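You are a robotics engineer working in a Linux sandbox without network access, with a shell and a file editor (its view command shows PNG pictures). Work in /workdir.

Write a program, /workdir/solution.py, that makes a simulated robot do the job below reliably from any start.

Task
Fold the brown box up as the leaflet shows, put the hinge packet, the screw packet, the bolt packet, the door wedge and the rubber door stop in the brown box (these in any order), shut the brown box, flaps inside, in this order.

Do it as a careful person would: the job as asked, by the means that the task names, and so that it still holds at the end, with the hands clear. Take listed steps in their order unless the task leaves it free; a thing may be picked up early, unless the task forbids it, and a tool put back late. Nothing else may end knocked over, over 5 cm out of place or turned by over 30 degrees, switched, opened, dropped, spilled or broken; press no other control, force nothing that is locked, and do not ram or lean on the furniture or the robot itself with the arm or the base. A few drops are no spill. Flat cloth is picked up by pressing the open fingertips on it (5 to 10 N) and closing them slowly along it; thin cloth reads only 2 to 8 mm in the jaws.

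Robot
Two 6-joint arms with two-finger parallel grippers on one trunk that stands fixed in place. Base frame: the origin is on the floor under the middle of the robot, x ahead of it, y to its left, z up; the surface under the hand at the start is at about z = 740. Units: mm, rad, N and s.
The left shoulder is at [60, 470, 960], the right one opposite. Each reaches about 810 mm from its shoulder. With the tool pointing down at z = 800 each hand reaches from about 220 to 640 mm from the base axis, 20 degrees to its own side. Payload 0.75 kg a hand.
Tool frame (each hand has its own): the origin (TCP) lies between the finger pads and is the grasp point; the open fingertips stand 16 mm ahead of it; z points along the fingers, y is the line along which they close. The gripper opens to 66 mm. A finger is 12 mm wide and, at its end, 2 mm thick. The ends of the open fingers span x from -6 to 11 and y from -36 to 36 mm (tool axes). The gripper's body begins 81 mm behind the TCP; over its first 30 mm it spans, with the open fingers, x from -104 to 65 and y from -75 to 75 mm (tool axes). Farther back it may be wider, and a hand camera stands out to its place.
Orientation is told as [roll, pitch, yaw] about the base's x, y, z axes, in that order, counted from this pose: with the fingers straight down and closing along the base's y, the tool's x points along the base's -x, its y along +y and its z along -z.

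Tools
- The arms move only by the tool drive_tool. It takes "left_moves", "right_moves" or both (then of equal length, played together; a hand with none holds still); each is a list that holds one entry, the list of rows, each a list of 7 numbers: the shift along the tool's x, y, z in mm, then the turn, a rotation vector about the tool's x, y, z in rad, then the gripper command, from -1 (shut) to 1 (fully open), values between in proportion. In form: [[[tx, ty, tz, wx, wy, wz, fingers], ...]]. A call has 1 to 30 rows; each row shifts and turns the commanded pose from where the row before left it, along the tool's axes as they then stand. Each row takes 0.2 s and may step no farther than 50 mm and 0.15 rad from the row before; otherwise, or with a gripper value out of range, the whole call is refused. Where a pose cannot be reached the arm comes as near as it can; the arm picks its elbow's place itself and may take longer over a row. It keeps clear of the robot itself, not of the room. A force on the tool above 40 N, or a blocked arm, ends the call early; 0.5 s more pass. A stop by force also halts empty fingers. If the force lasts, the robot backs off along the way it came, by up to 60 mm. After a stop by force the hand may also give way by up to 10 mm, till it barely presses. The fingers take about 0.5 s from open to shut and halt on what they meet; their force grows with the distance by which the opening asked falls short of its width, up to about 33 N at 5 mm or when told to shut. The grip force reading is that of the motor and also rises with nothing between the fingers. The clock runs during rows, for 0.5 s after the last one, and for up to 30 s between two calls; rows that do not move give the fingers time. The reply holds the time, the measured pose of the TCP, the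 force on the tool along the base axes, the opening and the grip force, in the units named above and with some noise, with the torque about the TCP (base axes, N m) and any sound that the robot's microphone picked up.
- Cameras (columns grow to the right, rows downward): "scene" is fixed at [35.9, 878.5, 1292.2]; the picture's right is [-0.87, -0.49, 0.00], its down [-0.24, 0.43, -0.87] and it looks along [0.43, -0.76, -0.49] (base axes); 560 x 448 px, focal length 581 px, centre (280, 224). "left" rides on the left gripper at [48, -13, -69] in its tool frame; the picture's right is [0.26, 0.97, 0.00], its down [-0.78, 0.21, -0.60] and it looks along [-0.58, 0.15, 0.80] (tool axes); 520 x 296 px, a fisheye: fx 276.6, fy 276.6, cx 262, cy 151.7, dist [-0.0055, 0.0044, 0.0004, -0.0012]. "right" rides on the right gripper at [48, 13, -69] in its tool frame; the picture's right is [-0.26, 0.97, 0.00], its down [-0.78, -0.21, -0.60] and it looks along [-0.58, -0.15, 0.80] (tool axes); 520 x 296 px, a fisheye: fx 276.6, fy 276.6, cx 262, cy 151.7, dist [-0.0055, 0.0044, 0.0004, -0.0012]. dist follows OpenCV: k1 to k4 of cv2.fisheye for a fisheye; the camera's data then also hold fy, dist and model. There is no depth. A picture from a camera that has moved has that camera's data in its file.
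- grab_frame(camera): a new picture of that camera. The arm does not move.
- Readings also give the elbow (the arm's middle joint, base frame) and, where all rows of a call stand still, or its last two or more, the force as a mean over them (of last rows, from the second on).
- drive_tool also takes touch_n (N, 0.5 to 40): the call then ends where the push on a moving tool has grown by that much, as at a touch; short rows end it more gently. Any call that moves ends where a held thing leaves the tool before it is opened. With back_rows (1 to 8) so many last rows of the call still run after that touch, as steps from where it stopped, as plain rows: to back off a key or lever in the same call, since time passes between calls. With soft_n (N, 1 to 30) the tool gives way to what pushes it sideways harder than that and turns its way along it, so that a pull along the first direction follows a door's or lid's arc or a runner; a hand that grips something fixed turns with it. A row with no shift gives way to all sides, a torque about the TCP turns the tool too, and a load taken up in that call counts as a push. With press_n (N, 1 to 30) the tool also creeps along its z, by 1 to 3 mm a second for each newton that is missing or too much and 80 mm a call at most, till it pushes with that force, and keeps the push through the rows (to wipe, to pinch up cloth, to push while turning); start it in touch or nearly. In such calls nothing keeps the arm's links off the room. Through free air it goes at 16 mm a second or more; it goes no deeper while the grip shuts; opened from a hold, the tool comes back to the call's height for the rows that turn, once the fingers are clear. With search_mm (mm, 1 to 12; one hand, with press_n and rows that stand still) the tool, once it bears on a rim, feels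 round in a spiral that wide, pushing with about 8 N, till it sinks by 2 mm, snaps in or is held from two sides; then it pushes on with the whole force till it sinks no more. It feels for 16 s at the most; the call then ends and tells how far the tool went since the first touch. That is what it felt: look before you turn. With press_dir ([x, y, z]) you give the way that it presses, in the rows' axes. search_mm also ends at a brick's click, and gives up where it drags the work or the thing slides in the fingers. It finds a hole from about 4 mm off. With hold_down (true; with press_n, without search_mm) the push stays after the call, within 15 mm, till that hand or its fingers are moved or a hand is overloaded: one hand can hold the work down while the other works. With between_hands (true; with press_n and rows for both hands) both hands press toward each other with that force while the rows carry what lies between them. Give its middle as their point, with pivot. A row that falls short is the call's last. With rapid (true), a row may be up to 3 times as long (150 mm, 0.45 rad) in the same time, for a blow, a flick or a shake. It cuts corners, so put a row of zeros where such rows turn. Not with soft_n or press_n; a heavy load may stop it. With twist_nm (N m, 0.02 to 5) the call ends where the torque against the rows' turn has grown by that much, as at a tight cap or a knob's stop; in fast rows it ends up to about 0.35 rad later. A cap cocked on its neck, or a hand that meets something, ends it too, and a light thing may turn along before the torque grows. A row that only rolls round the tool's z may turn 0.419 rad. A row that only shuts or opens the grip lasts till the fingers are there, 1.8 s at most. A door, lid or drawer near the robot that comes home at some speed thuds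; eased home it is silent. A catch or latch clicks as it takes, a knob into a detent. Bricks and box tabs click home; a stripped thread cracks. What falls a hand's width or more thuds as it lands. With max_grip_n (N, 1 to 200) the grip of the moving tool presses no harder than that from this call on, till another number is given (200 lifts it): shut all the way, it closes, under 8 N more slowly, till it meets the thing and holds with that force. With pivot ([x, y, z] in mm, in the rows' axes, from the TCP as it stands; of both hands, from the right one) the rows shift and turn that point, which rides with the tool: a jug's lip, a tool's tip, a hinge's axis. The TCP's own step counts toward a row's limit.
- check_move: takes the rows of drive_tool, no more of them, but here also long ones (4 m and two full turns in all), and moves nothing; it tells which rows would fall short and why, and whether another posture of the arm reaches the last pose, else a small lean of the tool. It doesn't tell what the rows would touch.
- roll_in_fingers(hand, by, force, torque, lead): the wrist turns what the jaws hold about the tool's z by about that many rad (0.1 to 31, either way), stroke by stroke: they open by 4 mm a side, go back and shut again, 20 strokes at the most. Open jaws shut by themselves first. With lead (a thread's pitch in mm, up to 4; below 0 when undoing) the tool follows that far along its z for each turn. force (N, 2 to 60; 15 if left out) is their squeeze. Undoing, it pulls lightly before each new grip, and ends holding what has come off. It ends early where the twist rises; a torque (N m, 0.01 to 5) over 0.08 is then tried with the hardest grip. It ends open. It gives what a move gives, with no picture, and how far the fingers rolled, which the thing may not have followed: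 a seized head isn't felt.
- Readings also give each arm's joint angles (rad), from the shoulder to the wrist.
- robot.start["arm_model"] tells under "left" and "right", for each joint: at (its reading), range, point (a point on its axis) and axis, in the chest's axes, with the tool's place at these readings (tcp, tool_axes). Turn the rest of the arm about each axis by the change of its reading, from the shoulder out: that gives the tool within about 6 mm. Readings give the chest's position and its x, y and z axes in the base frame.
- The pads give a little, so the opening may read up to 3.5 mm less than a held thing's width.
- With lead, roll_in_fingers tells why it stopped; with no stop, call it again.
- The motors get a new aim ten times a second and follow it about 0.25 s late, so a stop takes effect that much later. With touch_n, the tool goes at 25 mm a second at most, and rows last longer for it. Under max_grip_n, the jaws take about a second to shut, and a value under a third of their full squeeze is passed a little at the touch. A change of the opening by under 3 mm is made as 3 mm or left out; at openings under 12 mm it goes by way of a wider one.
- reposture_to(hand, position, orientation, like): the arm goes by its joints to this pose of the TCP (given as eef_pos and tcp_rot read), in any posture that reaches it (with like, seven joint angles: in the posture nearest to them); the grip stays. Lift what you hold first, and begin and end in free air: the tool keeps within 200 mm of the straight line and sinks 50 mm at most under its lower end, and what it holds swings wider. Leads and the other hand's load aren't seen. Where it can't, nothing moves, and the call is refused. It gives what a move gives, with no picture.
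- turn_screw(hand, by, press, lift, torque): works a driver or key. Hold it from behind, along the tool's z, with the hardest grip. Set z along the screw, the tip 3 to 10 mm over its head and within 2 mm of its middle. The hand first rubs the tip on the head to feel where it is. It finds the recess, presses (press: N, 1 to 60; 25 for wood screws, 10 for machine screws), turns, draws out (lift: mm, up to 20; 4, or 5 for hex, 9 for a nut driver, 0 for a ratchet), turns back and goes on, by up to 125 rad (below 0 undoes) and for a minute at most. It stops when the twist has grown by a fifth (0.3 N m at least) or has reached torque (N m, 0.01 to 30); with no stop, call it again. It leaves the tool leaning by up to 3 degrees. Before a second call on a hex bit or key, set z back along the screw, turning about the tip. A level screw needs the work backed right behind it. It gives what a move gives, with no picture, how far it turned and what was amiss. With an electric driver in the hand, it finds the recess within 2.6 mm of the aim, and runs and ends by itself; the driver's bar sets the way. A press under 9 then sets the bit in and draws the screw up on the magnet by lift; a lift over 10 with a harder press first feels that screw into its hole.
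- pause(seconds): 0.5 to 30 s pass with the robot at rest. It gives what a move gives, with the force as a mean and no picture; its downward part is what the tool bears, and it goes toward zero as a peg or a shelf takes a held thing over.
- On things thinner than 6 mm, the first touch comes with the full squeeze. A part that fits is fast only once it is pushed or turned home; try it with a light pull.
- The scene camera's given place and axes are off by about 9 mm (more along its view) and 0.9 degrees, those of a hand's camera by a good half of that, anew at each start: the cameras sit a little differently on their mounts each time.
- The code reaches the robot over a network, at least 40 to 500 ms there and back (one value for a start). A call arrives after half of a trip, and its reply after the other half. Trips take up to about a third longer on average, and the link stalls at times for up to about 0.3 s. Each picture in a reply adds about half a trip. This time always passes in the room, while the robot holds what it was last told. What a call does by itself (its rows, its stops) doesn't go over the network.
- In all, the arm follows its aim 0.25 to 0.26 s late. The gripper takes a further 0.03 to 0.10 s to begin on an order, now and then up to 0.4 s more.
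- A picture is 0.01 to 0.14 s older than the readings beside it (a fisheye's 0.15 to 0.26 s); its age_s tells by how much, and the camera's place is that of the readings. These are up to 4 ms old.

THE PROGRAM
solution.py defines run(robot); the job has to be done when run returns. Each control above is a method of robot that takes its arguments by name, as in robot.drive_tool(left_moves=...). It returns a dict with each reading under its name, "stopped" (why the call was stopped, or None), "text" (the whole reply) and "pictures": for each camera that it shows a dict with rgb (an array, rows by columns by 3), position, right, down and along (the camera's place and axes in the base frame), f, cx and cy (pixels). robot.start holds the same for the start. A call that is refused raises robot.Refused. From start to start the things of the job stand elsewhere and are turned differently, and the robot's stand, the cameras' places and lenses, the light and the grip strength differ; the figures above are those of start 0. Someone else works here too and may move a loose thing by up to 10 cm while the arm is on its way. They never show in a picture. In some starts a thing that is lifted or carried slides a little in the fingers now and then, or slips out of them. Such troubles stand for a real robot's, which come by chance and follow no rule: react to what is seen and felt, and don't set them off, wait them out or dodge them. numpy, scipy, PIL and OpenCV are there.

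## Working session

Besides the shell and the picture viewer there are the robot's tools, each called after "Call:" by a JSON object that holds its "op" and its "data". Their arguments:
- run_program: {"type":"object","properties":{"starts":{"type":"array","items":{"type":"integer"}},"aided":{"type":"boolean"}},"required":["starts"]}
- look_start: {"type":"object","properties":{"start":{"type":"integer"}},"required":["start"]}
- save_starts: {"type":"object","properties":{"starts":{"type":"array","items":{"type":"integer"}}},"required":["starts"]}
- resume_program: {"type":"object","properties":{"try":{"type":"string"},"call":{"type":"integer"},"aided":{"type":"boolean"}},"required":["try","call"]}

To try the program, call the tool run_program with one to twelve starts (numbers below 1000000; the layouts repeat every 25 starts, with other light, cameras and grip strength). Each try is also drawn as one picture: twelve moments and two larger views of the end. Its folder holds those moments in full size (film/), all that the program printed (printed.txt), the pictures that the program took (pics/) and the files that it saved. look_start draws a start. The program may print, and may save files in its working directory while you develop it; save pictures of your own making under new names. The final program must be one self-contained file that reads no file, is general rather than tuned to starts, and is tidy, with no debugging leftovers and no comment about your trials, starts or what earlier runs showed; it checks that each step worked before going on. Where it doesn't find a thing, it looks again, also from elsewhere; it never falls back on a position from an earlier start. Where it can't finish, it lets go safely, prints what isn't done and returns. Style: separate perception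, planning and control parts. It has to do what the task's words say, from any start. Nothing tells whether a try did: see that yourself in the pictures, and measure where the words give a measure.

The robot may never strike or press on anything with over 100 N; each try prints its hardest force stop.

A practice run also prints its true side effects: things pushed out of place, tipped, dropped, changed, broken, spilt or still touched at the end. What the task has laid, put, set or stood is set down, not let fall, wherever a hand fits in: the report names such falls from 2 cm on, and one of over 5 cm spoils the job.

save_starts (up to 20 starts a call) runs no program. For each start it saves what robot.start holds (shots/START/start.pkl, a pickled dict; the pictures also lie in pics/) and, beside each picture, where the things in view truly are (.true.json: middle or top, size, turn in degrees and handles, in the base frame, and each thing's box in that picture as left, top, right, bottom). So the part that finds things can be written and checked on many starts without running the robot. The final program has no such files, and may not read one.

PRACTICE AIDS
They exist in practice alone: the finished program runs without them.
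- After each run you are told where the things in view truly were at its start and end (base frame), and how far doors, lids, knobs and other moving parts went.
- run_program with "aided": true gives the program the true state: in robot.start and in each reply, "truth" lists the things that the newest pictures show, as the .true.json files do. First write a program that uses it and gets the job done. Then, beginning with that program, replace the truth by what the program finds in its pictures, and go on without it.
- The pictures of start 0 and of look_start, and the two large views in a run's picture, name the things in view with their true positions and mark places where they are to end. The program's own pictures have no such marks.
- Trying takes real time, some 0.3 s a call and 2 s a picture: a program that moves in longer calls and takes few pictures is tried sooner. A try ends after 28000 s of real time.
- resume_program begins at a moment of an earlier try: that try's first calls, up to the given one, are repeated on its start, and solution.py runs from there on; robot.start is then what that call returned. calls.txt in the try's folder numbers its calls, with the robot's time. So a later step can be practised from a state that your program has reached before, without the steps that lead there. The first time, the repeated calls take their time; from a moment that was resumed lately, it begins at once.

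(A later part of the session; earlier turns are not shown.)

```bash
cd /workdir; cat src/e_plan.py | sed -n 1,400p
```

```text
# ======================================================================================
# Planning
# ======================================================================================

Goal = namedtuple('Goal', 'point axes offset force opening')
Call = namedtuple('Call', 'correction options')
TUCKED = 108                    # the angle at which the flap of the lid passes behind the front wall


def tool_of(goal):
    return Pose(goal.point - goal.axes @ goal.offset, goal.axes)


class Script:
    """Rows for one hand, cut into calls. It begins with a pose that the hand reaches through free air.

    Each row puts the point `offset` of the tool at `point` and has it push with `force`.
    They are given in the script's frame and kept in the base frame.
    """

    def __init__(self, frame, point, axes, opening=OPEN, offset=TIP, force=(0, 0, 0)):
        self.frame, self.steps = frame, []
        self._add(Goal(vec(*point), axes, vec(*offset), vec(*force), opening))

    def _add(self, goal):
        self.last, frame = goal, self.frame
        self.steps.append(goal._replace(point=frame.outward(goal.point), axes=frame.axes @ goal.axes,
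                                        force=frame.axes @ goal.force))

    def to(self, point=None, axes=None, opening=None, force=None, offset=None, pace=1.0, rows=1):
        """A straight move; what is left out stays as it is."""
        old = self.last
        new = Goal(*(was if wanted is None else np.array(wanted, float)
                     for was, wanted in zip(old, (point, axes, offset, force, opening))))
        twist = rotvec_of(old.axes.T @ new.axes)
        length = max(np.linalg.norm(new.point - old.point), np.linalg.norm(new.offset - old.offset))
        count = int(np.ceil(max(rows, length / (35 * pace), np.linalg.norm(twist) / (0.131 * pace),
                                np.linalg.norm(new.force - old.force) / 4) - 0.05))
        for u in np.arange(1, count + 1) / count:
            self._add(Goal(*(a + (b - a) * u for a, b in zip(old, new)))._replace(axes=old.axes @ rotation(twist * u)))
        return self

    def by(self, shift, **how):
        return self.to(self.last.point + shift, **how)

    def grip(self):
        return self.to(opening=0, rows=3).to(rows=2).call()

    def call(self, **options):
        self.steps.append(Call(None, options))
        return self

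    def settle(self):
        """End the call and correct the hand's aim by where it has come to rest, which is in free air."""
        self.steps.append(Call('place', {}))
        return self

    def ease_to(self, point):
        """A move that ends slowly, after which the aim is corrected."""
        way = self.last.point - point
        return self.to(point + unit(way) * min(12, np.linalg.norm(way) / 2)).to(point, rows=3).settle()

    def bear(self, **options):
        """End the call and correct the hand's downward push by the force that it feels."""
        self.steps.append(Call('force', options))
        return self

    @property
    def goals(self):
        return [step for step in self.steps if isinstance(step, Goal)]


# ---- What the arms can reach

GRIPPER_BODY = np.array([(x, y * s, -81.0) for x, y in ((20, 75), (-20, 75), (65, 35), (-104, 30)) for s in (1, -1)])
JOINT_MARGIN = vec(0.05, 0.02, 0.05, 0.08, 0.08, 0.08)


def joint_path(arm, script):
    """The joint angles along a script, or None if the arm cannot follow it."""
    path = []
    for goal in script.goals:
        tool = tool_of(goal)
        q = arm.inverse(tool) - arm.errors[:6]
        x, _, z = tool.outward(GRIPPER_BODY).T
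        off_room = (x < max(595, goal.point[0]) + 0.45 * (z - TABLE)).all() and z.min() > TABLE + 22
        if x.min() < arm.trunk + 30:
            sent = arm.joints_for(tool) + arm.give(q, goal.force, goal.axes @ goal.offset)
            x, _, z = arm.forward(sent).outward(GRIPPER_BODY).T
        off_trunk = (x > arm.trunk - 36 * (z > 960)).all()
        smooth = q[4] > 0.17 and (not path or np.abs(q - path[-1]).max() < 0.5)
        if not (arm.stretch(tool) < 588 and off_trunk and off_room and smooth
                and (q > arm.LOWEST + JOINT_MARGIN).all() and (q < arm.HIGHEST - JOINT_MARGIN).all()):
            return None
        path.append(q)


def headroom(obstacle, tip):
    """How high the fingertips have to be here for the hand to pass over the obstacle's points."""
    distance = np.linalg.norm(obstacle[:, :2] - tip[:2], axis=1)
    return np.max(obstacle[:, 2] + np.interp(distance, (60, 115, 165, 265), (22, -60, -60, -260)))


def choose(arm, write, orientations, both_rolls=True, roll=0.0, then=lambda script: script):
    """The script for the first orientation that the arm can follow, with the wrist rolled nearest to `roll`.

    `then` adds what has to be possible afterwards.
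    """
    for axes in orientations:
        paths = [(joint_path(arm, then(write(each))), each) for each in (axes, rolled(axes))[:1 + both_rolls]]
        efforts = [(np.abs(path[:, 5] - roll).max(), each) for path, each in paths if path is not None]
        if efforts:
            return write(min(efforts, key=lambda pair: pair[0])[1])
    raise OutOfReach(f'the {arm.name} hand cannot reach')


def is_possible(plan, *arguments):
    try:
        plan(*arguments)
    except OutOfReach:
        return False
    return True


def swung(axes, most, step=4):
    """An orientation, then ever farther swung about the line along which the fingers close."""
    return [turn(axes[:, 1], angle) @ axes for angle in sorted(np.arange(-most, most + 1, step), key=abs)]


def leaned(arm, frame, point, axes, most, step=4):
    """An orientation, then ever more leaning toward the shoulder or away from the trunk."""
    ways = [np.cross(UP, way) @ frame.axes for way in (arm.shoulder - frame.outward(point), X)]
    return [axes] + [turn(way, angle) @ axes for angle in range(step, most + 1, step) for way in ways]


def fingertip(axes, way, opening):
    """The lowest corner of the fingertip that lies toward `way`, in the tool frame."""
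    return TIP + (-np.clip(axes[2, 0] * 100, -5, 5), np.sign(axes[:, 1] @ way) * (opening / 2 + 1), 0)


def aim_camera(arm, frame, target, distance, axes):
    sight = axes @ unit((-0.38, 0.15 * arm.side, 1))
    return Script(frame, target - sight * distance + axes @ (TIP - arm.mount.origin), axes).to().call()


def plan_look(arm, frame, target, axes, distance, roll=0.0, both_rolls=True):
    orientations = leaned(arm, frame, target, axes, 40)
    return choose(arm, lambda each: aim_camera(arm, frame, target, distance, each), orientations, both_rolls, roll)


def plan_calibration(arm, blank, count):
    """Views of the flat blank from many sides and with many rolls of the wrist."""
    random, views = np.random.default_rng(0), []
    for spin in (0, -90, 90, -170, -45, 45, -135, 0, -90, 90)[:count]:
        for _ in range(200):
            axes = turn(X, random.uniform(-35, 35)) @ turn(Y, random.uniform(-35, 35)) @ turn(UP, spin * arm.side) @ DOWN
            target = blank.outward((random.uniform(-70, 70), random.uniform(-110, 240), 0))
            script = aim_camera(arm, BASE, target, random.uniform(220, 330), axes)
            path, (x, _, z) = joint_path(arm, script), script.last.point
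            if path is not None and 260 < x < 520 and z > TABLE + 80 and path[0, 4] > 0.35:
                views.append((path[0, 5], script))
                break
    return [script for _, script in sorted(views, key=lambda pair: pair[0])]


# ---- Folding

Flap = namedtuple('Flap', 'hinge outward length')


def flap_of(name, along):
    """A flap of the lying blank, with the point of its hinge at which it is worked."""
    panel = PANELS[name]
    if name == 'wall top':
        return Flap(vec(along, -132, 0), panel.outward, 49.0)
    hinge = panel.hinge + np.abs(np.cross(panel.outward, UP)) * along
    return Flap(hinge, panel.outward, ((panel.outline - hinge) @ panel.outward).max())


def rest_after(peak):
    """The angle to which a crease springs back."""
    return 0.63 * (peak - 17.5) + 1.3


def reach_of(flap, angle):
    """How far the flap's edge stands out beyond its crease, seen from above."""
    return flap.length * cos(angle) + CARD * sin(angle)


def stand_for(flap, angle):
    """How far behind the crease the inner finger stands, so that the outer one comes down beside the flap."""
    return min(flap.length + 6, OPEN - 5 - reach_of(flap, angle))


def crease_stroke(length, angle, stand, peak):
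    """One finger stands on the card behind the crease while the other lifts the flap by its edge and bends it.

    Returns (tilt of the hand, angle of the flap, opening) for the part in which the edge sticks to the finger,
    and for the part in which it slides.
    """
    def state(tilt, bend):
        if bend <= 90 + tilt:
            return tilt, bend, length * cos(bend - tilt) + CARD * sin(bend - tilt) + stand * cos(tilt) - CARD * sin(tilt)
        return tilt, bend, (CARD + stand * sin(bend) + CARD * cos(bend)) / sin(bend - tilt)

    sticking, sliding = [], []
    for tilt in np.linspace(0, 38, 9):
        bend = tilt + np.degrees(np.arcsin(min(1, sin(angle) + stand / length * sin(tilt))))
        sticking.append(state(tilt, bend))
        if bend - tilt >= 56:
            end = peak if stand > 0.72 * length else min(peak, 132)
            for bend in np.linspace(bend, end, int(max(0, end - bend) / 8) + 2)[1:]:
                tilt = max(tilt, min(38, bend - 65)) if bend < 140 else np.interp(bend, (140, 155, 178), (38, 32, 7))
                sliding.append(state(tilt, bend))
            break
    return sticking, sliding


def add_stroke(script, flap, angle, stand, peak):
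    """Go on from a pinch: bend the flap, let go of it and lift the hand."""
    spot, level = script.last.point, script.last.axes
    sticking, sliding = crease_stroke(flap.length, angle, stand, peak)

    def hand(tilt, opening, squeeze=0):
        return dict(axes=turn(np.cross(flap.outward, UP), tilt) @ level, opening=max(0, opening - squeeze),
                    offset=fingertip(level, -flap.outward, opening))

    for k, (tilt, _, opening) in enumerate(sticking[1:], 1):
        script.to(**hand(tilt, opening, 8), pace=0.65)
        if k in (3, 6, len(sticking) - 1):
            script.bear(max_grip_n=8 if k > 3 else 12 if angle < 12 else 10)
    for tilt, _, opening in sliding:
        script.to(**hand(tilt, opening, 2), force=script.last.force * (1, 1, 0) - 16 * UP, pace=0.46, rows=2)
    if sliding:
        script.to(rows=2).call(max_grip_n=18)
    tilt, _, opening = (sticking + sliding)[-1]
    script.to(**hand(tilt, opening + 4), force=-12 * UP)
    for tilt, _, opening in [state for state in sliding[-2::-1] if state[1] > 130]:
        script.to(**hand(tilt, opening + 4), pace=0.6)
    script.to(**hand(min(tilt, 20), OPEN), rows=5).to(**hand(4, OPEN), force=-2 * UP)
    return script.to(spot + UP * 5, force=0 * UP).to(spot + UP * 70).call()


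def plan_pinch(arm, frame, flap, angle, peak):
    """Stand one finger behind a crease and close the other on the flap's edge, so that a stroke can follow."""
    stand = stand_for(flap, angle)
    spot, width = flap.hinge - flap.outward * (stand + 1) + UP * 2 * CARD, stand + reach_of(flap, angle)

    def write(axes):
        axes = turn(np.cross(flap.outward, UP), -2.6 if angle < 12 else 0) @ axes
        script = Script(frame, spot + UP * 60, axes, offset=fingertip(axes, -flap.outward, OPEN))
        script.ease_to(spot + UP * (flap.length * sin(min(angle, 40)) + 9))
        script.to(spot + UP * 6, pace=0.3).to(spot, force=-2 * UP, pace=0.15).to(force=-20 * UP).to().call()
        script.to(opening=width - (14 if angle < 33 else 8), offset=fingertip(axes, -flap.outward, width),
                  force=-20 * UP - flap.outward * (4.5 + 1.5 * frame.axes[0] @ flap.outward))
        return script.bear(max_grip_n=12 if angle < 12 else 10)

    return choose(arm, write, swung(tool_axes(-UP, flap.outward), 40),
                  then=lambda script: add_stroke(script, flap, angle, stand, peak))


def plan_hold(arm, frame, y, away, opening=OPEN):
    """Press the card onto the table with a hand that leans away, its camera toward the other hand."""
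    spot = vec(0, y, 2 * CARD)
    axes = tool_axes(-UP - away, X)
    axes = axes if axes[:, 0] @ away < 0 else rolled(axes)

    def write(axes):
        script = Script(frame, spot + UP * 90, axes, opening, TIP + X * 4).ease_to(spot + UP * 18)
        return script.to(spot, force=-2 * UP, pace=0.15).to(force=-15 * UP).to().call()

    return choose(arm, write, swung(axes, 16), both_rolls=False)


def plan_overbend(arm, frame, flap, angle):
    """Sweep a standing wall as far inward as it goes, with the outer finger."""
    hinge, radius, peak = flap.hinge + UP * CARD, 42, 146

    def ray(bend):
        return flap.outward * cos(bend) + UP * sin(bend)

    def contact(bend):
        if bend >= 90:
            return hinge + ray(bend) * radius - ray(bend + 90) * CARD
        return hinge + ray(bend) * flap.length - ray(bend + 90) * CARD - UP * (flap.length - radius)

    def write(axes):
        beside = contact(angle) + flap.outward * 10
        script = Script(frame, beside + UP * 50, axes, offset=fingertip(axes, flap.outward, OPEN - 2))
        script.ease_to(beside + UP * 22).to(beside, pace=0.35).to(contact(angle), pace=0.17)
        for bend in np.linspace(angle, peak, int((peak - angle) / 6) + 2)[1:]:
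            script.to(contact(bend), force=ray(bend + 90) * 5.5 * min(1, (bend - angle) / 50))
        script.to(force=-flap.outward * 6 - UP * 14).bear().to(force=-flap.outward * 9 - UP * 22).to().bear()
        script.to(force=-flap.outward * 10 - UP * 26).to(rows=2).call().to(force=ray(peak + 90) * 4, rows=3)
        for bend in np.linspace(peak, 105, 6)[1:]:
            script.to(contact(bend), force=0 * UP)
        return script.to(contact(95) + flap.outward * 12).by(UP * 50).call()

    return choose(arm, write, swung(tool_axes(-UP, flap.outward), 40))


def plan_ear(arm, box, side, end, peak):
    """Pinch an ear of a standing side, swing it in beyond its place and bring it back."""
    name = sided('back ear' if end > 0 else 'front ear', side)
    hinge = vec(side * (SIDE_X + 32 * cos(box.angles[sided('side', side)])), end * EAR_Y, 33)
    angle = box.angles.get(name, 0)

    def write(axes):
        def at(bend):
            swing = turn(UP, bend * side * end)
            return hinge + swing @ Y * end * 38, swing @ axes

        point, entry = at(angle)
        script = Script(box.pose, point + UP * 60, entry, 40).ease_to(point + UP * 32).to(point, pace=0.4).grip()
        for bend in np.linspace(angle, peak, int((peak - angle) / 7.5) + 2)[1:]:
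            script.to(*at(bend))
        script.to(rows=2).call()
        for bend in np.linspace(peak, 88, 12)[1:]:
            script.to(*at(bend))
        return script.to(opening=30, rows=3).by(UP * 60).call()

    return choose(arm, write, leaned(arm, box.pose, hinge, tool_axes(-UP, X), 3, 3))


def front_ray(angle):
    return vec(0, -cos(angle), sin(angle))


def on_inner_wall(wall, folds, radius=44.7):
    """A point of the inner wall when the front wall and the two folds of its top have these angles."""
    return vec(0, -END_Y, CARD) + WALL * front_ray(wall) + 6.7 * front_ray(wall + folds / 2) + radius * front_ray(wall + folds)


def behind_inner_wall(folds):
    """Where a fingertip pushes the inner wall of the standing front wall down, and which way."""
    normal = front_ray(182 + folds)
    return on_inner_wall(92, folds, 32) - 3 * normal, normal


def plan_roll(arm, frame, wall, folds):
    """Raise the front wall and bend the inner wall down over the ears, till the fingertips are below the wall's top.

    A lying wall is scooped up by its inner wall. One that has sprung back is pushed up from behind.
    """
    def write(axes):
        def hand(tilt, opening):
            return dict(axes=turn(X, tilt) @ axes, opening=opening, offset=fingertip(axes, Y, opening))

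        def under_inner_wall(angle):
            bent, tilt = folds + np.interp(angle, (0, 10, 90), (10, 22, 25)), np.interp(angle, (15, 70), (38, 0))
            point = (on_inner_wall(angle, bent) - 3 * front_ray(angle + bent + 90)
                     - np.interp(angle, (0, 60, 90), (24, 22, 12.7)) * front_ray(min(angle + bent, 107 - tilt)))
            return dict(point=np.maximum(point, (-np.inf, -np.inf, 3)), **hand(tilt, np.interp(angle, (50, 85), (0, OPEN))))

        if folds > 75:
            behind = vec(0, -END_Y - WALL * cos(wall) - 14 + OPEN, 38)
            script = Script(frame, behind + UP * 80, **hand(12, OPEN)).ease_to(behind + UP * 40).to(behind, pace=0.4)
            script.to((0, -86 + OPEN, 46), force=Y * 5, pace=0.15).by(UP * 8, pace=0.15).call()
            script.to((0, -44, 54), **hand(12, 42), pace=0.2)
            return script.to(behind_inner_wall(118)[0], **hand(0, 43), force=-8 * UP, pace=0.12).to().call()
        first = under_inner_wall(wall)
        start = vec(0, on_inner_wall(wall, folds)[1] - 18, 3) if wall < 25 else first['point'] - Y * 35
        script = Script(frame, start + UP * 90, first['axes'], 0, first['offset']).ease_to(start + UP * 17)
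        script.to(start, pace=0.17).by(Y * 23, pace=0.17)
        for angle in np.linspace(wall, 90, int((90 - wall) / 5) + 2):
            script.to(**under_inner_wall(angle), pace=0.35)
        script.call()
        for angle in np.linspace(folds + 25, 118, int((93 - folds) / 8) + 2)[1:]:
            point, normal = behind_inner_wall(angle)
            script.to(point, force=normal * np.interp(angle, (folds + 25, 105), (0, 8)), pace=0.23)
        return script.to().call()

    return choose(arm, write, swung(tool_axes(-UP, Y), 8))


def take_wall(script):
    """Go on from a roll, till the fingers have the front wall and the inner wall between them."""
    axes = script.last.axes

    def hand(opening):
        return dict(opening=opening, offset=fingertip(axes, Y, opening))

    script.to(**hand(44), rows=3).to(behind_inner_wall(132)[0], **hand(39), pace=0.15)
    return script.to((0, -52, 16), **hand(32), force=-6 * UP, pace=0.12).call()


def plan_straddle(arm, frame):
    """Put the open fingers astride the rolled wall."""
    def write(axes):
        return Script(frame, (0, -76, 110), axes, 36).ease_to(vec(0, -76, 66)).to((0, -76, 16), pace=0.3)

    return choose(arm, write, swung(tool_axes(-UP, Y), 8))


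def rock_wall(script, width):
    """Squeeze the rolled wall with a hand that leans inward and then rights itself.
```

```bash
cd /workdir; sed -n 400,660p src/e_plan.py
```

```text
    The inner finger so rises with the inner wall while its tabs ride over the floor to their slots.
    """
    level = tool_axes(-UP, Y * np.sign(script.last.axes[1, 1]))
    top, lean = vec(0, -END_Y - CARD, 49), turn(X, -9) @ level

    def on_outer_finger(opening):
        return fingertip(level, -Y, opening - 2) - UP * 43

    script.to(top, lean, width + 6, -8 * UP, on_outer_finger(width + 6), pace=0.3).call(max_grip_n=12)
    script.to(opening=0, offset=on_outer_finger(width + 3), rows=3)
    return script.to(axes=turn(X, 1) @ level, offset=on_outer_finger(max(10, width - 9)), rows=7).to(rows=2).call()


def leave_wall(script):
    """Let go of the squeezed wall so gently that its tabs stay over their slots."""
    script.to(axes=turn(X, -5) @ script.last.axes, rows=3).call().to(rows=3).call(max_grip_n=14)
    script.by(UP * 3, force=0 * UP, rows=4).to(opening=36, rows=6).call(max_grip_n=14)
    return script.by(UP * 70)


def plan_seat_tabs(arm, frame):
    """Press on the top of the rolled wall, so that its tabs drop into their slots."""
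    top = vec(0, -78, 52)

    def write(axes):
        script = Script(frame, top + UP * 45, axes).ease_to(top + UP * 14).to(top, pace=0.15)
        return script.to(force=-18 * UP).to(rows=2).to(force=0 * UP).by(UP * 45).call()

    return choose(arm, write, swung(tool_axes(-UP, X), 8))


def plan_drag(arm, box, station):
    """Pinch a standing wall and slide the box to a station."""
    goal = box.pose.inverse().then(station)
    count = int(max(np.linalg.norm(goal.origin), abs(goal.yaw) * 3.5) / 15) + 1
    walls = [(flap_of(name, along), box.angles[name]) for along in (0, -45, 45)
             for name in ('front wall', 'right side', 'left side') if 55 < box.angles.get(name, 0) < 110]
    for wall, angle in walls:
        upward = wall.outward * cos(angle) + UP * sin(angle)
        point = wall.hinge + upward * 27 + (Y * 3.3 if wall.outward[1] else 0)

        def write(axes):
            script = Script(box.pose, point + UP * 65, axes, 44).ease_to(point + UP * 38).to(point, pace=0.4).grip()
            for u in np.arange(1, count + 1) / count:
                step = Pose(goal.origin * u, turn(UP, goal.yaw * u))
                script.to(step.outward(point), step.axes @ axes)
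            return script.to(rows=2).to(opening=44, rows=3).by(UP * 65).call()

        try:
            return choose(arm, write, [axes for along in (upward + UP, UP, UP - wall.outward * 0.15)
                                       for axes in swung(tool_axes(-along, wall.outward), 12)])
        except OutOfReach:
            continue
    raise OutOfReach(f'the {arm.name} hand finds no wall to drag the box by')


# ---- The lid

def back_ray(angle):
    return vec(0, cos(angle), sin(angle))


def on_lid(wall, lid, along, above=0.0):
    """A point `along` the lid from its hinge and `above` its inner face's middle plane."""
    return vec(0, END_Y, CARD) + WALL * back_ray(wall) + along * back_ray(wall + lid) + above * back_ray(wall + lid + 90)


def from_the_front(lean):
    """A hand that reaches in from the front wall's side, its camera on top."""
    axes = tool_axes(back_ray(lean - 90), X)
    return axes if axes[2, 0] > 0 else rolled(axes)


def plan_steady(arm, box, side):
    """Hold the box down by a side wall, clear of the lid's way."""
    point = vec(side * (SIDE_X + 33 * cos(box.angles[sided('side', side)])), -25, 34)

    def write(axes):
        script = Script(box.pose, point + UP * 65, axes, 30).ease_to(point + UP * 35)
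        return script.to(point, pace=0.3).grip().to(force=-10 * UP).call()

    return choose(arm, write, swung(from_the_front(45), 12), both_rolls=False)


def plan_break_back_wall(arm, box, side):
    """Pinch a wing of the lying lid and swing lid and back wall up as one."""
    angle, peak = max(0, box.angles.get('back wall', 0)), 65
    across = X * side * (WING_X + 14 * cos(box.angles[sided('lid wing', side)]))

    def write(axes):
        def at(bend):
            return on_lid(bend, 0, 80, 14) + across, turn(X, bend) @ axes

        point, entry = at(angle)
        script = Script(box.pose, point + UP * 80, entry, 36).ease_to(point + UP * 42 - X * side * 5)
        script.to(point, pace=0.35).grip()
        for bend in np.linspace(angle, peak, 16)[1:]:
            script.to(*at(bend))
        script.to(rows=2).call()
        for bend in np.linspace(peak, 28, 9)[1:]:
            script.to(*at(bend))
        return script.to(opening=40, rows=3).by(-script.last.axes[:, 2] * 70).call()

    axes = turn(Y, -10 * side) @ tool_axes(-back_ray(68), X)
    return choose(arm, write, swung(axes, 8))


def on_lid_outside(total):
    """Where the lid is pushed, when back wall and lid are bent by `total` together."""
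    along = np.interp(total, (20, 90, 135), (120, 110, 95))
    return on_lid(min(total, 90), max(0, total - 90), along, -np.interp(total, (15, 30), (9, 3)))


def push_lid(script, start, end, force=2.5):
    """Add the rows that push the lid on from one angle to another."""
    def tilt(total):
        return np.interp(total, (100, 160), (0, 18))

    axes = turn(X, -tilt(start)) @ script.last.axes
    for total in np.linspace(start, end, int(abs(end - start) / 4.5) + 2)[1:]:
        script.to(on_lid_outside(total), turn(X, tilt(total)) @ axes, force=back_ray(total + 90) * force)
    return script


def plan_raise_lid(arm, box, total):
    """Get behind the lid with shut fingers and push it up."""
    _, y, z = on_lid(box.angles['back wall'], box.angles.get('lid', 0), 115) - Y * END_Y
    start = np.degrees(np.arctan2(z, y))
    behind = on_lid_outside(start) + (0, 60, -20)

    def write(axes):
        script = Script(box.pose, behind * (1, 1, 0) + UP * (z + 110), axes, 0).ease_to(behind)
        return push_lid(script.to(on_lid_outside(start) - UP * 20), start, total, 2)

    return choose(arm, write, [tool_axes(-back_ray(45), Y)])


def on_flap(box, lid, flap, radius):
    """A point on the outside of the lid's flap and the normal into it."""
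    wall = box.angles['back wall']
    normal = back_ray(wall + lid + flap + 90)
    return on_lid(wall, lid, LID) + radius * back_ray(wall + lid + flap) - CARD * normal, normal


def plan_tuck(arm, box):
    """Bend the flap of the nearly shut lid in, so that it points behind the front wall."""
    lid, rest = box.angles['lid'], box.angles['lid flap']

    def write(axes):
        point, _ = on_flap(box, lid, rest, 25)
        script = Script(box.pose, point + (0, -45, 25), axes, offset=TIP + X * 5).ease_to(point - Y * 14)
        for flap in np.linspace(rest, TUCKED, 9):
            point, normal = on_flap(box, lid, flap, 25)
            script.to(point, force=normal * (flap - rest) / 6, pace=0.15)
        return script.to().call()

    return choose(arm, write, swung(from_the_front(35), 8), both_rolls=False)


def follow_flap(script, box, start, end):
    """Add the rows that keep the flap bent in while the lid comes down."""
    count = int((end - start) / 4.5) + 1
    for lid, radius in zip(np.linspace(start, end, count + 1)[1:], np.linspace(25, 20, count + 1)[1:]):
        script.to(on_flap(box, lid, TUCKED - (lid - start) / 2, radius)[0])
    return script


# ---- The fittings

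WAYS = np.array([(cos(a), sin(a)) for a in range(0, 360, 5)])


def gap(a, b):
    """The distance between the convex hulls of two sets of points, seen from above; negative if they overlap."""
    return ((b[:, :2] @ WAYS.T).min(0) - (a[:, :2] @ WAYS.T).max(0)).max()


def footprint(box):
    return box.pose.outward(Shape(box.angles).edge_points(slice(None, None, 3)))


Grasp = namedtuple('Grasp', 'point axes width')


def finger_prints(fitting, grasp, opening, height=20):
    """The room that each open finger takes up below a height."""
    return [fitting.pose.outward(grasp.point + np.array(
        [(x * (6 + 0.22 * up), sign * (opening / 2 + out * (2 + 0.3 * up)), -up)
         for x in (-1, 1) for out in (0, 1) for up in (0, height)]) @ grasp.axes.T) for sign in (1, -1)]


def grasps(fitting, lean):
    """Ways to hold a fitting, in its own frame, with the hand leaning by no more than `lean`; the best first."""
    length, width, height = fitting.size
    if fitting.is_round:
        closings = [(turn(UP, angle - fitting.pose.yaw) @ X, width) for angle in range(0, 180, 15)]
    else:
        closings = [(Y, width)] + [(X, length)] * bool(length < 58 and fitting.name in PACKETS)
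    point = vec(fitting.stance.hold, 0, max(4.0, height - 18))
    for swing in sorted(range(-lean, lean + 1, 5), key=abs):
        for closing, span in closings:
            yield Grasp(point, turn(closing, swing) @ tool_axes(-UP, closing), span)


def walls_of(box):
    shape = Shape(box.angles)
    return [box.pose.outward(shape.places[name].outward(PANELS[name].outline))
            for name in ('left side', 'right side', 'inner wall', 'left back ear', 'right back ear')]


Transfer = namedtuple('Transfer', 'pick place put_back target width')


def plan_transfer(arm, fitting, targets, obstacles, height, lean):
    """Scripts to pick a fitting up, to set it down in one of the target poses, and to put it back.

    `height` is how high it arrives over the target. A round thing ends with the fingers closing along the target's y.
    """
    def set_down(grasp, axes, target, height):
        script = Script(target, grasp.point + UP * height, axes, 0).to().settle()
        return script.to(grasp.point + UP * 8, pace=0.3).to(grasp.point, pace=0.12).to().call()

    for grasp in grasps(fitting, lean):
        opening = next((each for each in (OPEN, grasp.width + 16, grasp.width + 8) if each <= OPEN and all(
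            gap(finger, obstacle) > 2 for finger in finger_prints(fitting, grasp, each) for obstacle in obstacles)), None)
        if opening is None:
            continue
        spin = turn(UP, fitting.is_round * (90 - np.degrees(np.arctan2(grasp.axes[1, 1], grasp.axes[0, 1]))))
        options = []
        for axes in (grasp.axes, rolled(grasp.axes)):
            pick = Script(fitting.pose, grasp.point + UP * 70, axes, opening).ease_to(grasp.point + UP * 32)
            pick.to(grasp.point, pace=0.15).to().call(touch_n=16)
            path = joint_path(arm, pick)
            for target in targets if path is not None else ():
                target = Pose(target.origin, target.axes @ spin)
                place = set_down(grasp, axes, target, TABLE + height - target.origin[2])
                end = joint_path(arm, place)
                if end is not None:
                    options.append((abs(path[0, 5]) + abs(end[0, 5] - path[0, 5]),
                                    Transfer(pick, place, set_down(grasp, axes, fitting.pose, 40), target, grasp.width)))
        if options:
            return min(options, key=lambda option: option[0])[1]
    raise OutOfReach(f'the {arm.name} hand cannot take the {fitting.name}')


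def plan_draw(arm, fitting, shift):
    """Press on a fitting with shut fingers and slide it."""
    top = fitting.pose.outward((fitting.stance.hold * (1.8 if fitting.size[2] < 25 else 0), 0, fitting.size[2]))

    def write(axes):
        script = Script(BASE, top + UP * 60, axes, 0).ease_to(top + UP * 14).to(top, pace=0.15)
        script.to(force=-6 * UP).by(shift, force=-6 * UP + unit(shift) * 2, pace=0.35).to().call()
        return script.to(force=0 * UP).by(UP * 60).call()

    return choose(arm, write, leaned(arm, BASE, top, tool_axes(-UP, np.cross(UP, shift)), 48))
```

```bash
cd /workdir; cat src/f_control.py; cat dev/h3.py
```

```text
# ======================================================================================
# Control
# ======================================================================================

class Blocked(Trouble):
    """A move was stopped by force or fell short."""


class Slipped(Trouble):
    """The carried thing left the fingers."""


class Hand:
    """Plays scripts on one arm, allowing for its misreadings, its give and its friction."""

    FRICTION = vec(3.3, 1.1, 9, 2.8, 2.4, 6.4) / 1000               # rad by which a moving joint trails
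    FRICTION_BY_LOAD = vec(0, 1.4, 0, 0, 0, 0) / 1000               # rad / N m
    DROOP = vec(0, -1.9, -3.4, -11.6, -11.7, 0) / 1000              # rad / N m
    FIRST_LEAD = vec(-2, -10, -9, 0, -1.5, 1.7) / 1000

    def __init__(self, rig, name):
        self.rig, self.name, self.arm = rig, name, Arm(name)
        self.carrying = 0.0             # the width of the fitting in the fingers
        self.heading = np.zeros(6)      # which way each joint has last been driven, from -1 to 1
        self.bias = np.zeros(6)         # by how much each joint needs more command than the model says
        self.push_gain = 1.0            # the same for the force, as a factor
        self.lead = np.zeros(6)         # by how much the command is ahead to overcome friction
        self.goal = Goal(None, None, TIP, None, OPEN)
        self.resync()
        self.command = self.arm.forward(self.joints + self.FIRST_LEAD)

    def reading(self, what):
        return self.rig.reply[f'{self.name}_{what}']

    @property
    def read_pose(self):
        axes = Rotation.from_euler('xyz', self.reading('tcp_rot')).as_matrix() * [-1, 1, -1]
        return Pose(vec(*self.reading('eef_pos')), axes)

    @property
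    def joints(self):
        return self.arm.inverse(self.read_pose)

    @property
    def tool(self):
        return self.arm.true_tool(self.joints)

    @property
    def miss(self):
        """How far the hand is off its goal."""
        return self.tool.outward(self.goal.offset) - self.goal.point

    def resync(self):
        """Start afresh from where the hand is."""
        self.queue, self.command = [], self.read_pose
        self.adopt()

    def adopt(self):
        """Take the present pose as the goal."""
        self.goal = self.goal._replace(point=self.tool.outward(self.goal.offset), axes=self.tool.axes, force=np.zeros(3))

    def script(self, frame=BASE):
        """A script that goes on from the present goal."""
        goal = self.goal
        return Script(frame, frame.inward(goal.point), frame.axes.T @ goal.axes, goal.opening, goal.offset,
                      goal.force @ frame.axes)

    def _queue(self, goal):
        q = self.arm.joints_for(tool_of(goal))
        load = self.arm.gravity(q)
        friction = self.FRICTION + self.FRICTION_BY_LOAD * np.abs(load)
        self.heading = np.clip(self.heading + 4 * (q - self.arm.joints_for(tool_of(self.goal))) / friction, -1, 1)
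        self.lead = self.heading * friction * np.interp(-goal.force[2], (4, 12), (0.9, 0.75))
        if not goal.force.any():
            self.push_gain = 1.0
        give = self.arm.give(q, goal.force * (1, 1, self.push_gain), goal.axes @ goal.offset)
        self.queue.append((self.arm.forward(q + give + self.lead + self.DROOP * load + self.bias), goal.opening))
        self.goal = goal

    def insist(self):
        """Queue the present goal once more."""
        self._queue(self.goal)

    def _travel(self, goal):
        """Queue a move along a straight line in the joints, lifted where the fingertips would dip or meet the box."""
        start, end, opening = tool_of(self.goal), tool_of(goal), self.goal.opening
        q0, q1 = self.arm.inverse(start), self.arm.inverse(end)
        angle = max(np.linalg.norm(rotvec_of(start.axes.T @ end.axes)), np.abs(q1 - q0).max())
        count = int(np.ceil(max(np.linalg.norm(end.origin - start.origin) / 38, angle / 0.13) - 1e-3))
        heights = start.outward(TIP)[2], end.outward(TIP)[2]
        for k in range(count + 1) if count > 1 else ():
            tool = self.arm.forward(q0 + (q1 - q0) * k / count)
            tip = tool.outward(TIP)
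            tip[0] = max(tip[0], min(280, start.outward(TIP)[0], end.outward(TIP)[0]))
            height = max(tip[2], np.interp(k, (0, count), heights), headroom(self.rig.obstacle, tip))
            if 0 < k < count or height > tip[2] + 8:
                self._queue(Goal(vec(*tip[:2], height), tool.axes, TIP, np.zeros(3),
                                 np.interp(k, (0, min(count, 4)), (opening, goal.opening))))
        if count or opening != goal.opening:
            self._queue(goal)

    def prepare(self, script):
        """Queue a script that has no calls of its own."""
        self._travel(script.steps[0])
        for goal in script.goals[1:]:
            self._queue(goal)

    def play(self, script):
        self._travel(script.steps[0])
        for step in script.steps[1:]:
            if isinstance(step, Goal):
                self._queue(step)
            else:
                self.rig.run(**step.options)
                if step.correction == 'place':
                    self.settle()
                elif step.correction == 'force':
                    self.bear()
        self.rig.run()

    def settle(self):
        """Correct the aim by where the hand has come to rest."""
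        for attempt in range(4):
            q = self.joints
            lacking = self.arm.joints_for(tool_of(self.goal)) - q
            self.bias += lacking * np.where(lacking * self.heading > 0, 0.8, 0.4) * (np.abs(self.heading) > 0.7)
            if np.linalg.norm(self.miss) < 3 + attempt / 2 or attempt == 3:
                return
            matters = np.abs(lacking) * np.linalg.norm(self.arm.jacobian(q)[:3], axis=0) > 1.2
            self.heading[matters] = np.where(lacking * self.heading > 0, 1, 0.8)[matters] * np.sign(lacking[matters])
            self.insist()
            self.rig.run()

    def bear(self):
        """Correct the downward push by the force that the hand feels, less what its own friction takes."""
        friction = np.linalg.solve(self.arm.jacobian(self.joints).T, self.arm.STIFFNESS * self.lead * 1000)
        wanted, felt = -self.goal.force[2], self.reading('contact_force')[2] + np.clip(friction[2], -7, 7)
        self.push_gain = np.clip(self.push_gain + 0.8 * np.clip(wanted - felt, -8, 8) / wanted, 0.5, 1.6)

    def rows(self, waypoints):
        """Rows of drive_tool that lead from the commanded pose through the waypoints."""
        rows, at = [], self.command
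        for pose, opening in waypoints:
            step = at.inverse().then(pose)
            rows.append([*map(float, step.origin), *map(float, rotvec_of(step.axes)),
                         float(np.clip(opening / 33 - 1, -1, 1))])
            at = pose
        return rows

    def view(self):
        picture = self.rig.hear(self.rig.robot.grab_frame(camera=self.name))['pictures'][self.name]
        return View(picture, self.arm, self.reading('width'))


class Rig:
    """Both hands and the link to the robot."""

    ROWS = 30                   # of one call

    def __init__(self, robot):
        self.robot, self.reply = robot, robot.start
        self.clicks = 0
        self.obstacle = np.zeros((1, 3))        # points of the box, which travelling hands keep above
        self.left, self.right = self.hands = Hand(self, 'left'), Hand(self, 'right')
        for hand in self.hands:
            hand.arm.mount = hand.read_pose.inverse().then(stated_camera(robot.start['pictures'][hand.name]))

    @staticmethod
    def _within_row_limits(hands):
        """The hands' queues, of one length, split where a step is too long for one row."""
        length = max(len(hand.queue) for hand in hands)
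        paths = [[] for _ in hands]
        for k in range(length):
            ends = [hand.queue[min(k, len(hand.queue) - 1)] for hand in hands]
            starts = [path[-1][0] if path else hand.command for hand, path in zip(hands, paths)]
            steps = [(end.origin - start.origin, rotvec_of(start.axes.T @ end.axes))
                     for start, (end, _) in zip(starts, ends)]
            parts = int(max(max(np.linalg.norm(shift) / 49, np.linalg.norm(twist) / 0.148) for shift, twist in steps)) + 1
            for path, start, (shift, twist), (_, opening) in zip(paths, starts, steps, ends):
                path += [(Pose(start.origin + shift * u, start.axes @ rotation(twist * u)), opening)
                         for u in np.arange(1, parts + 1) / parts]
        return paths

    def hear(self, reply):
        self.clicks += str(reply.get('heard', '')).count('click')
        return reply

    def run(self, max_grip_n=200, **options):
        """Play what the hands have queued."""
        while hands := [hand for hand in self.hands if hand.queue]:
            paths = self._within_row_limits(hands)
            moves = {f'{hand.name}_moves': [hand.rows(path[:self.ROWS])] for hand, path in zip(hands, paths)}
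            self.reply = self.hear(self.robot.drive_tool(**moves, max_grip_n=max_grip_n, **options))
            if self.reply['stopped']:
                self._after_stop(dict(zip(hands, paths)))
                continue
            for hand, path in zip(hands, paths):
                hand.command, hand.queue = path[:self.ROWS][-1][0], path[self.ROWS:]
            for hand in hands:
                self._check_reach(hand)

    def _after_stop(self, paths):
        """A stop sets both commands to where the hands are. Go on if it was only card that slid from the fingers."""
        stop = self.reply['stopped']
        slid = 'left the tool' in stop
        lost = any(hand.reading('width') < hand.carrying - 9 for hand in paths)
        if lost or not slid:
            for hand in self.hands:
                hand.resync()
            raise (Slipped if lost else Blocked)(stop)
        done = int(re.search(r'row (\d+)', stop).group(1))
        for hand in self.hands:
            hand.command = hand.read_pose
            if hand in paths:
                hand.queue = paths[hand][min(done, len(paths[hand]) - 1):]
            else:
                hand.insist()

    def _check_reach(self, hand):
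        """Keep farther off the robot's body from now on if that was in the way; give up if the hand fell far short."""
        for note in (text for key, text in self.reply.items() if key.startswith(hand.name) and 'out of reach' in key):
            if 'body' in note:
                hand.arm.trunk += 4
            if max(map(float, re.findall(r'short by ([\d.]+) mm', note)), default=99) > 8:
                hand.resync()
                raise Blocked(f'the {hand.name} hand fell short in {note}')

    def together(self, scripts):
        """Play a script for each hand at the same time."""
        for hand, script in scripts.items():
            hand.prepare(script)
        self.run()


# ---------------- dev harness
import pickle as _pk, base64 as _b64, time as _time, traceback as _tb, zlib as _zl
np.set_printoptions(precision=1,suppress=True,linewidth=200)
_S=dict(n=0,log=[],states={},T={},last=None,rows=0)
_OUT=open('out.txt','w',buffering=1); import builtins as _bi
def print(*a): _bi.print(*a,file=_OUT)
def _short(n): return ''.join(w[0] for w in n.split()).replace('lf','fl') if ' ' in n else n
def _truebox(things):
    A=[];B=[];ang={};yaw=None
    for t in things:
        n=t['name'].replace('brown box ','')
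        if t['name']=='brown box': A.append((0,0));B.append(t['centre'][:2]); yaw=t['yaw']; tilt=t['tilt']
        if n in PANELS and 'now' in t: ang[n]=t['now']
    return (Pose.on_table(*B[0],yaw) if B else None),ang
class _Robot:
    def __init__(s,r): s.r=r; s.start=r.start; s.Refused=r.Refused
    def drive_tool(s,**k):
        r=s.r.drive_tool(**k); _S['n']+=1; _S['rows']+=len((k.get('left_moves') or k['right_moves'])[0]); _S['t']=r['t']
        if r['stopped'] or r.get('heard'): print('   !',_S['n'],str(r['stopped'])[:110],r.get('heard'))
        if r.get('truth'): _S['truth']=r['truth']
        _S['log'].append(('d',_S['n'],{**{a:b for a,b in r.items() if a not in('pictures','text','truth')},'opt':{a:b for a,b in k.items() if 'moves' not in a},'st':{h.name:(tuple(h.goal),h.heading.copy(),h.bias.copy(),h.push_gain,h.arm.errors.copy()) for h in _S['job'].rig.hands if h.name+'_moves' in k}}))
        if _S.get('k') in SPY:
            T=s.r.grab_frame(camera='scene').get('truth') or []; _S['n']+=1; b=[t for t in T if t['name']=='brown box']
            _S['log'].append(('s',_S['n'],' '.join(['%.0f,%.0f,%.0f y%.0f t%.0f'%(*t['centre'],t['yaw'],t['tilt']) for t in b]+['%s%.1f'%(_short(t['name'][10:]),t['now']) for t in T if 'now' in t and t['name'][10:] in SPY[_S['k']]])))
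        return r
    def grab_frame(s,**k):
        r=s.r.grab_frame(**k); _S['n']+=1; _S['truth']=r.get('truth') or []; return r
    def __getattr__(s,a):
        _S['n']+=1; return getattr(s.r,a)
_loc=locate_box
def locate_box(view,box,doubts,shift):
    t=_time.process_time(); f=_loc(view,box,doubts,shift); D=doubts; doubts={h for o in doubts for h in o[0]}; tb,ang=_truebox(_S['truth']); e=''
    if tb: d=tb.origin[:2]-f.box.pose.origin[:2]; e='d%s %.0f'%(d.round(),wrap(tb.yaw-f.box.pose.yaw))
    A=' '.join('%s%s %.0f/%s'%('*'*(n in doubts),_short(n),f.box.angles.get(n,0),'%.0f'%ang[n] if n in ang else '?') for n in NAMES if n in doubts or (n in ang and abs(ang[n]-f.box.angles.get(n,0))>3.5))
    print(_S['n'],view.arm.name[0],'%.0f,%.0f,%.0f'%(*f.box.pose.origin[:2],f.box.pose.yaw),e,'s%.2f/%d'%(f.support,f.count),A)
    _S['log'].append(('l',_S['n'],dict(pic=view.lens,arm=view.arm.name,errors=view.arm.errors.copy(),mount=tuple(view.arm.mount),box=(tuple(box.pose),box.angles),doubts=D,w=view.opening,shift=shift,truth=_S['truth'],fit=(tuple(f.box.pose),f.box.angles))))
    if CHEAT and tb:
        bad={n:ang[n] for n in ang if abs(ang[n]-f.box.angles.get(n,0))>7}
        if bad: f=f._replace(box=Box(f.box.pose,{**f.box.angles,**bad}))
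        if np.linalg.norm(d)>14: f=f._replace(box=Box(tb,f.box.angles))
        f=f._replace(support=1,count=99)
    return f
_ff=find_fitting
def find_fitting(view,name,floor=TABLE):
    f=_ff(view,name,floor); T={t['name']:t for t in _S['truth']}.get(name)
    if f: print(_S['n'],name[:6],'%.0f,%.0f,%.0f'%(*f.pose.origin[:2],f.pose.yaw),*((T['centre'][:2]-f.pose.origin[:2],round((T['yaw']-f.pose.yaw+90)%180-90)) if T else ()),'' if f.stance is STANCES[name][0] else 'SIDE',round(DEBUG[-1],2))
    _S['log'].append(('f',_S['n'],dict(pic=view.lens,arm=view.arm.name,errors=view.arm.errors.copy(),mount=tuple(view.arm.mount),name=name,floor=floor,truth=_S['truth'])))
    return f
def _plain(x):
    if isinstance(x,Fitting): return ('F',x.name,[s is x.stance for s in STANCES[x.name]].index(True),tuple(x.pose))
    return x
def _dump(job):
    return _pk.dumps(dict(box=job.box and (tuple(job.box.pose),job.box.angles),near=job.near,holder=job.holder and job.holder.name,fit={k:_plain(v) for k,v in job.fittings.items()},packed={k:_plain(v) for k,v in job.packed.items()},clicks=job.rig.clicks,
      reply={k:v for k,v in job.rig.reply.items() if k not in('pictures','truth')},
      hands={h.name:(h.arm.errors,tuple(h.arm.mount),tuple(h.command),tuple(h.goal),(h.heading,h.bias,h.push_gain)) for h in job.rig.hands}))
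def _load(robot,b):
    d=_pk.loads(b); robot.start={**robot.start,**d['reply']}
    class R: start={**robot.start,'pictures':{h:dict(position=[0,0,0],right=X,down=Y,along=UP) for h in('left','right')}}
    job=Job(R); job.rig.robot=robot
    job.box=Box(Pose(*d['box'][0]),d['box'][1]); job.near=d['near']; job.holder=d['holder'] and getattr(job.rig,d['holder']); job.packed={k:Fitting(k,STANCES[k][v[2]],Pose(*v[3])) for k,v in dict(d['packed']).items()}; job.rig.clicks=d['clicks']
    job.fittings={k:Fitting(k,STANCES[k][v[2]],Pose(*v[3])) for k,v in d['fit'].items()}
    for h in job.rig.hands:
        e,m,c,g,l=d['hands'][h.name]; h.arm.errors=e; h.arm.mount=Pose(*m); h.command=Pose(*c); h.goal=Goal(*g); h.heading,h.bias,h.push_gain=l
    return job
_look=Job.look
def _look2(job,*a,**k):
    v=_look(job,*a,**k); _S['states'][1000+_S['n']]=(_S['n'],_dump(job),_S['k']); return v
Job.look=_look2
def run(robot):
    robot=_Robot(robot); t0=_time.time(); print('start',_time.strftime('%H:%M:%S'))
    if STATE: job=_load(robot,_b64.b64decode(STATE[2])); k0=STATE[0]; _S['n']=STATE[1]
    else: job=Job(robot); k0=0
    _S['job']=job; vary(job,robot)
    try:
        for k,(name,step) in list(enumerate(job.steps()))[k0:UPTO]:
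            _S['k']=k; _S['states'][k]=(_S['n'],_dump(job),k); print('==',k,name,'call',_S['n'],'t',_S.get('t'),'real',round(_time.time()-t0),'cpu',round(_time.process_time()))
            if k not in SKIP: step()
        _S['states'][k+1]=(_S['n'],_dump(job),k+1)
        job.recover()
        print('== end call',_S['n'],'t',_S.get('t'),'real',round(_time.time()-t0),'cpu',round(_time.process_time()),'rows',_S['rows'])
    except Exception as e:
        print('FAILED',_S['n'],repr(e)); print(''.join(_tb.format_tb(e.__traceback__)[-3:]) if not isinstance(e,Trouble) else '')
        for c in ('scene','left','right'): robot.grab_frame(camera=c)
    _pk.dump((_S['log'],_S['states']),open('log.pkl','wb'))
    _OUT.close()
def vary(job,robot): pass
SPY={}; LIDS=('back wall','lid','lid flap','left lid wing','right lid wing'); WALLS=('front wall','wall top','inner wall')
```

```bash
cd /workdir/dev; python3 lg.py 064 270 400 rm
```

```text
271 r [-1 -197 20] [-1 -197 20] z[-0 39] F[-4 -1 3] w0.0 g22 
      -> 402,-56,741 y0 t0 iw2.0 wt14.7 fw0.0
273 r [6 -116 73] [6 -132 71] z[1 7] F[-6 -7 1] w16.4 g0 
      -> 404,-55,741 y1 t0 iw13.9 wt47.9 fw38.7
275 r [7 -113 74] [6 -134 72] z[1 6] F[-5 -7 1] w21.1 g0 
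      -> 404,-55,741 y1 t0 iw13.4 wt47.7 fw41.4
277 r [6 -107 77] [6 -137 76] z[1 2] F[-5 -7 1] w30.1 g0 
      -> 404,-55,741 y1 t0 iw12.9 wt47.2 fw46.6
279 r [7 -89 81] [6 -137 81] z[0 -0] F[-6 -8 3] w48.0 g0 
      -> 404,-55,741 y1 t0 iw12.4 wt46.8 fw59.7
281 r [6 -72 82] [6 -137 83] z[1 -0] F[-5 -8 2] w65.7 g0 
      -> 404,-55,741 y1 t0 iw10.8 wt42.3 fw74.8
283 r [6 -64 82] [6 -129 82] z[1 -0] F[-7 -7 2] w65.7 g0 
      -> 404,-55,741 y1 t0 iw10.2 wt40.9 fw81.7
285 r [6 -54 79] [6 -120 79] z[1 0] F[-5 -6 4] w65.7 g0 
      -> 404,-55,741 y1 t0 iw10.2 wt40.9 fw88.9
287 r [6 -47 72] [6 -113 71] z[1 1] F[-4 -6 5] w66.0 g0 
      -> 404,-55,741 y1 t0 iw12.8 wt49.0 fw90.6
289 r [6 -43 62] [6 -109 62] z[1 0] F[-1 -1 5] w66.0 g0 
      -> 404,-55,741 y1 t0 wt62.7 iw14.2 fw90.6
291 r [6 -45 51] [5 -111 52] z[1 -0] F[1 -0 5] w66.0 g0 
      -> 404,-55,741 y1 t0 wt82.8 iw14.2 fw86.8
293 r [6 -46 43] [5 -112 44] z[1 -0] F[4 6 8] w66.0 g0 
      -> 404,-55,741 y1 t0 wt93.1 iw17.5 fw85.5
295 r [6 -47 40] [5 -113 41] z[1 -0] F[5 9 7] w66.0 g1 
      -> 404,-55,741 y1 t0 wt92.1 iw23.2 fw85.8
297 r [5 -54 40] [4 -98 40] z[0 -1] F[-5 -2 9] w44.0 g1 
      -> 404,-55,741 y1 t0 wt90.2 iw32.4 fw86.2
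299 r [5 -56 27] [4 -94 27] z[0 -1] F[1 4 7] w37.5 g1 
      -> 404,-55,741 y1 t0 wt97.5 fw88.4 iw48.1
301 r [3 -55 14] [2 -88 15] z[0 -0] F[-2 1 6] w32.5 g1 
      -> 404,-55,741 y1 t0 iw57.1 fw88.6 wt97.3
303 
      -> 404,-55,741 y0 t0 iw57.2 fw88.6 wt97.3
305 
      -> 404,-55,741 y0 t0 iw57.2 fw88.6 wt97.3
307 
      -> 404,-60,741 y0 t0 iw53.2 fw88.4 wt96.4
309 
      -> 404,-60,741 y0 t0 iw53.2 fw88.4 wt96.5
311 
      -> 403,-60,741 y0 t0 iw53.2 fw88.4 wt96.6
313 r [1 -56 13] [1 -88 13] z[0 -1] F[4 5 -0] w32.5 g2 
      -> 403,-61,742 y0 t0 iw53.0 fw88.4 wt96.4
315 r [2 -54 14] [2 -90 14] z[0 -1] F[4 5 -4] w36.0 g6 
      -> 404,-63,742 y0 t0 iw49.6 fw88.2 wt94.9
317 r [2 -49 21] [2 -94 21] z[0 -0] F[2 3 -3] w45.0 g2 
      -> 405,-65,744 y0 t2 iw47.9 fw81.4 wt74.2
319 r [5 -47 86] [5 -94 87] z[1 -0] F[1 2 -4] w46.2 g9 
      -> 408,-66,800 y0 t8 iw44.2 fw78.6 wt73.8
321 
      -> 408,-66,800 y0 t8 iw44.2 fw78.5 wt73.8
323 
      -> 408,-66,800 y0 t8 iw44.2 fw78.3 wt73.8
325 
      -> 409,-66,801 y0 t8 iw44.2 fw78.2 wt73.8
327 
      -> 409,-66,801 y-1 t8 iw44.2 fw78.0 wt73.8
329 
      -> 409,-66,801 y-1 t8 iw44.2 fw77.9 wt73.8
331 r [13 -139 154] [13 -199 154] z[1 0] F[7 4 -1] w60.1 g0 
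      -> 409,-46,741 y-1 t0 iw29.5 wt56.4 fw50.0
333 r [-9 -233 201] [-9 -299 201] z[1 0] F[5 3 1] w66.0 g0 
      -> 409,-46,741 y-1 t0 iw29.5 wt56.4 fw50.0
335 r [-58 -310 228] [-58 -376 228] z[1 -0] F[4 2 2] w66.0 g0 
      -> 409,-46,741 y-1 t0 wt56.4 iw29.5 fw50.0
```

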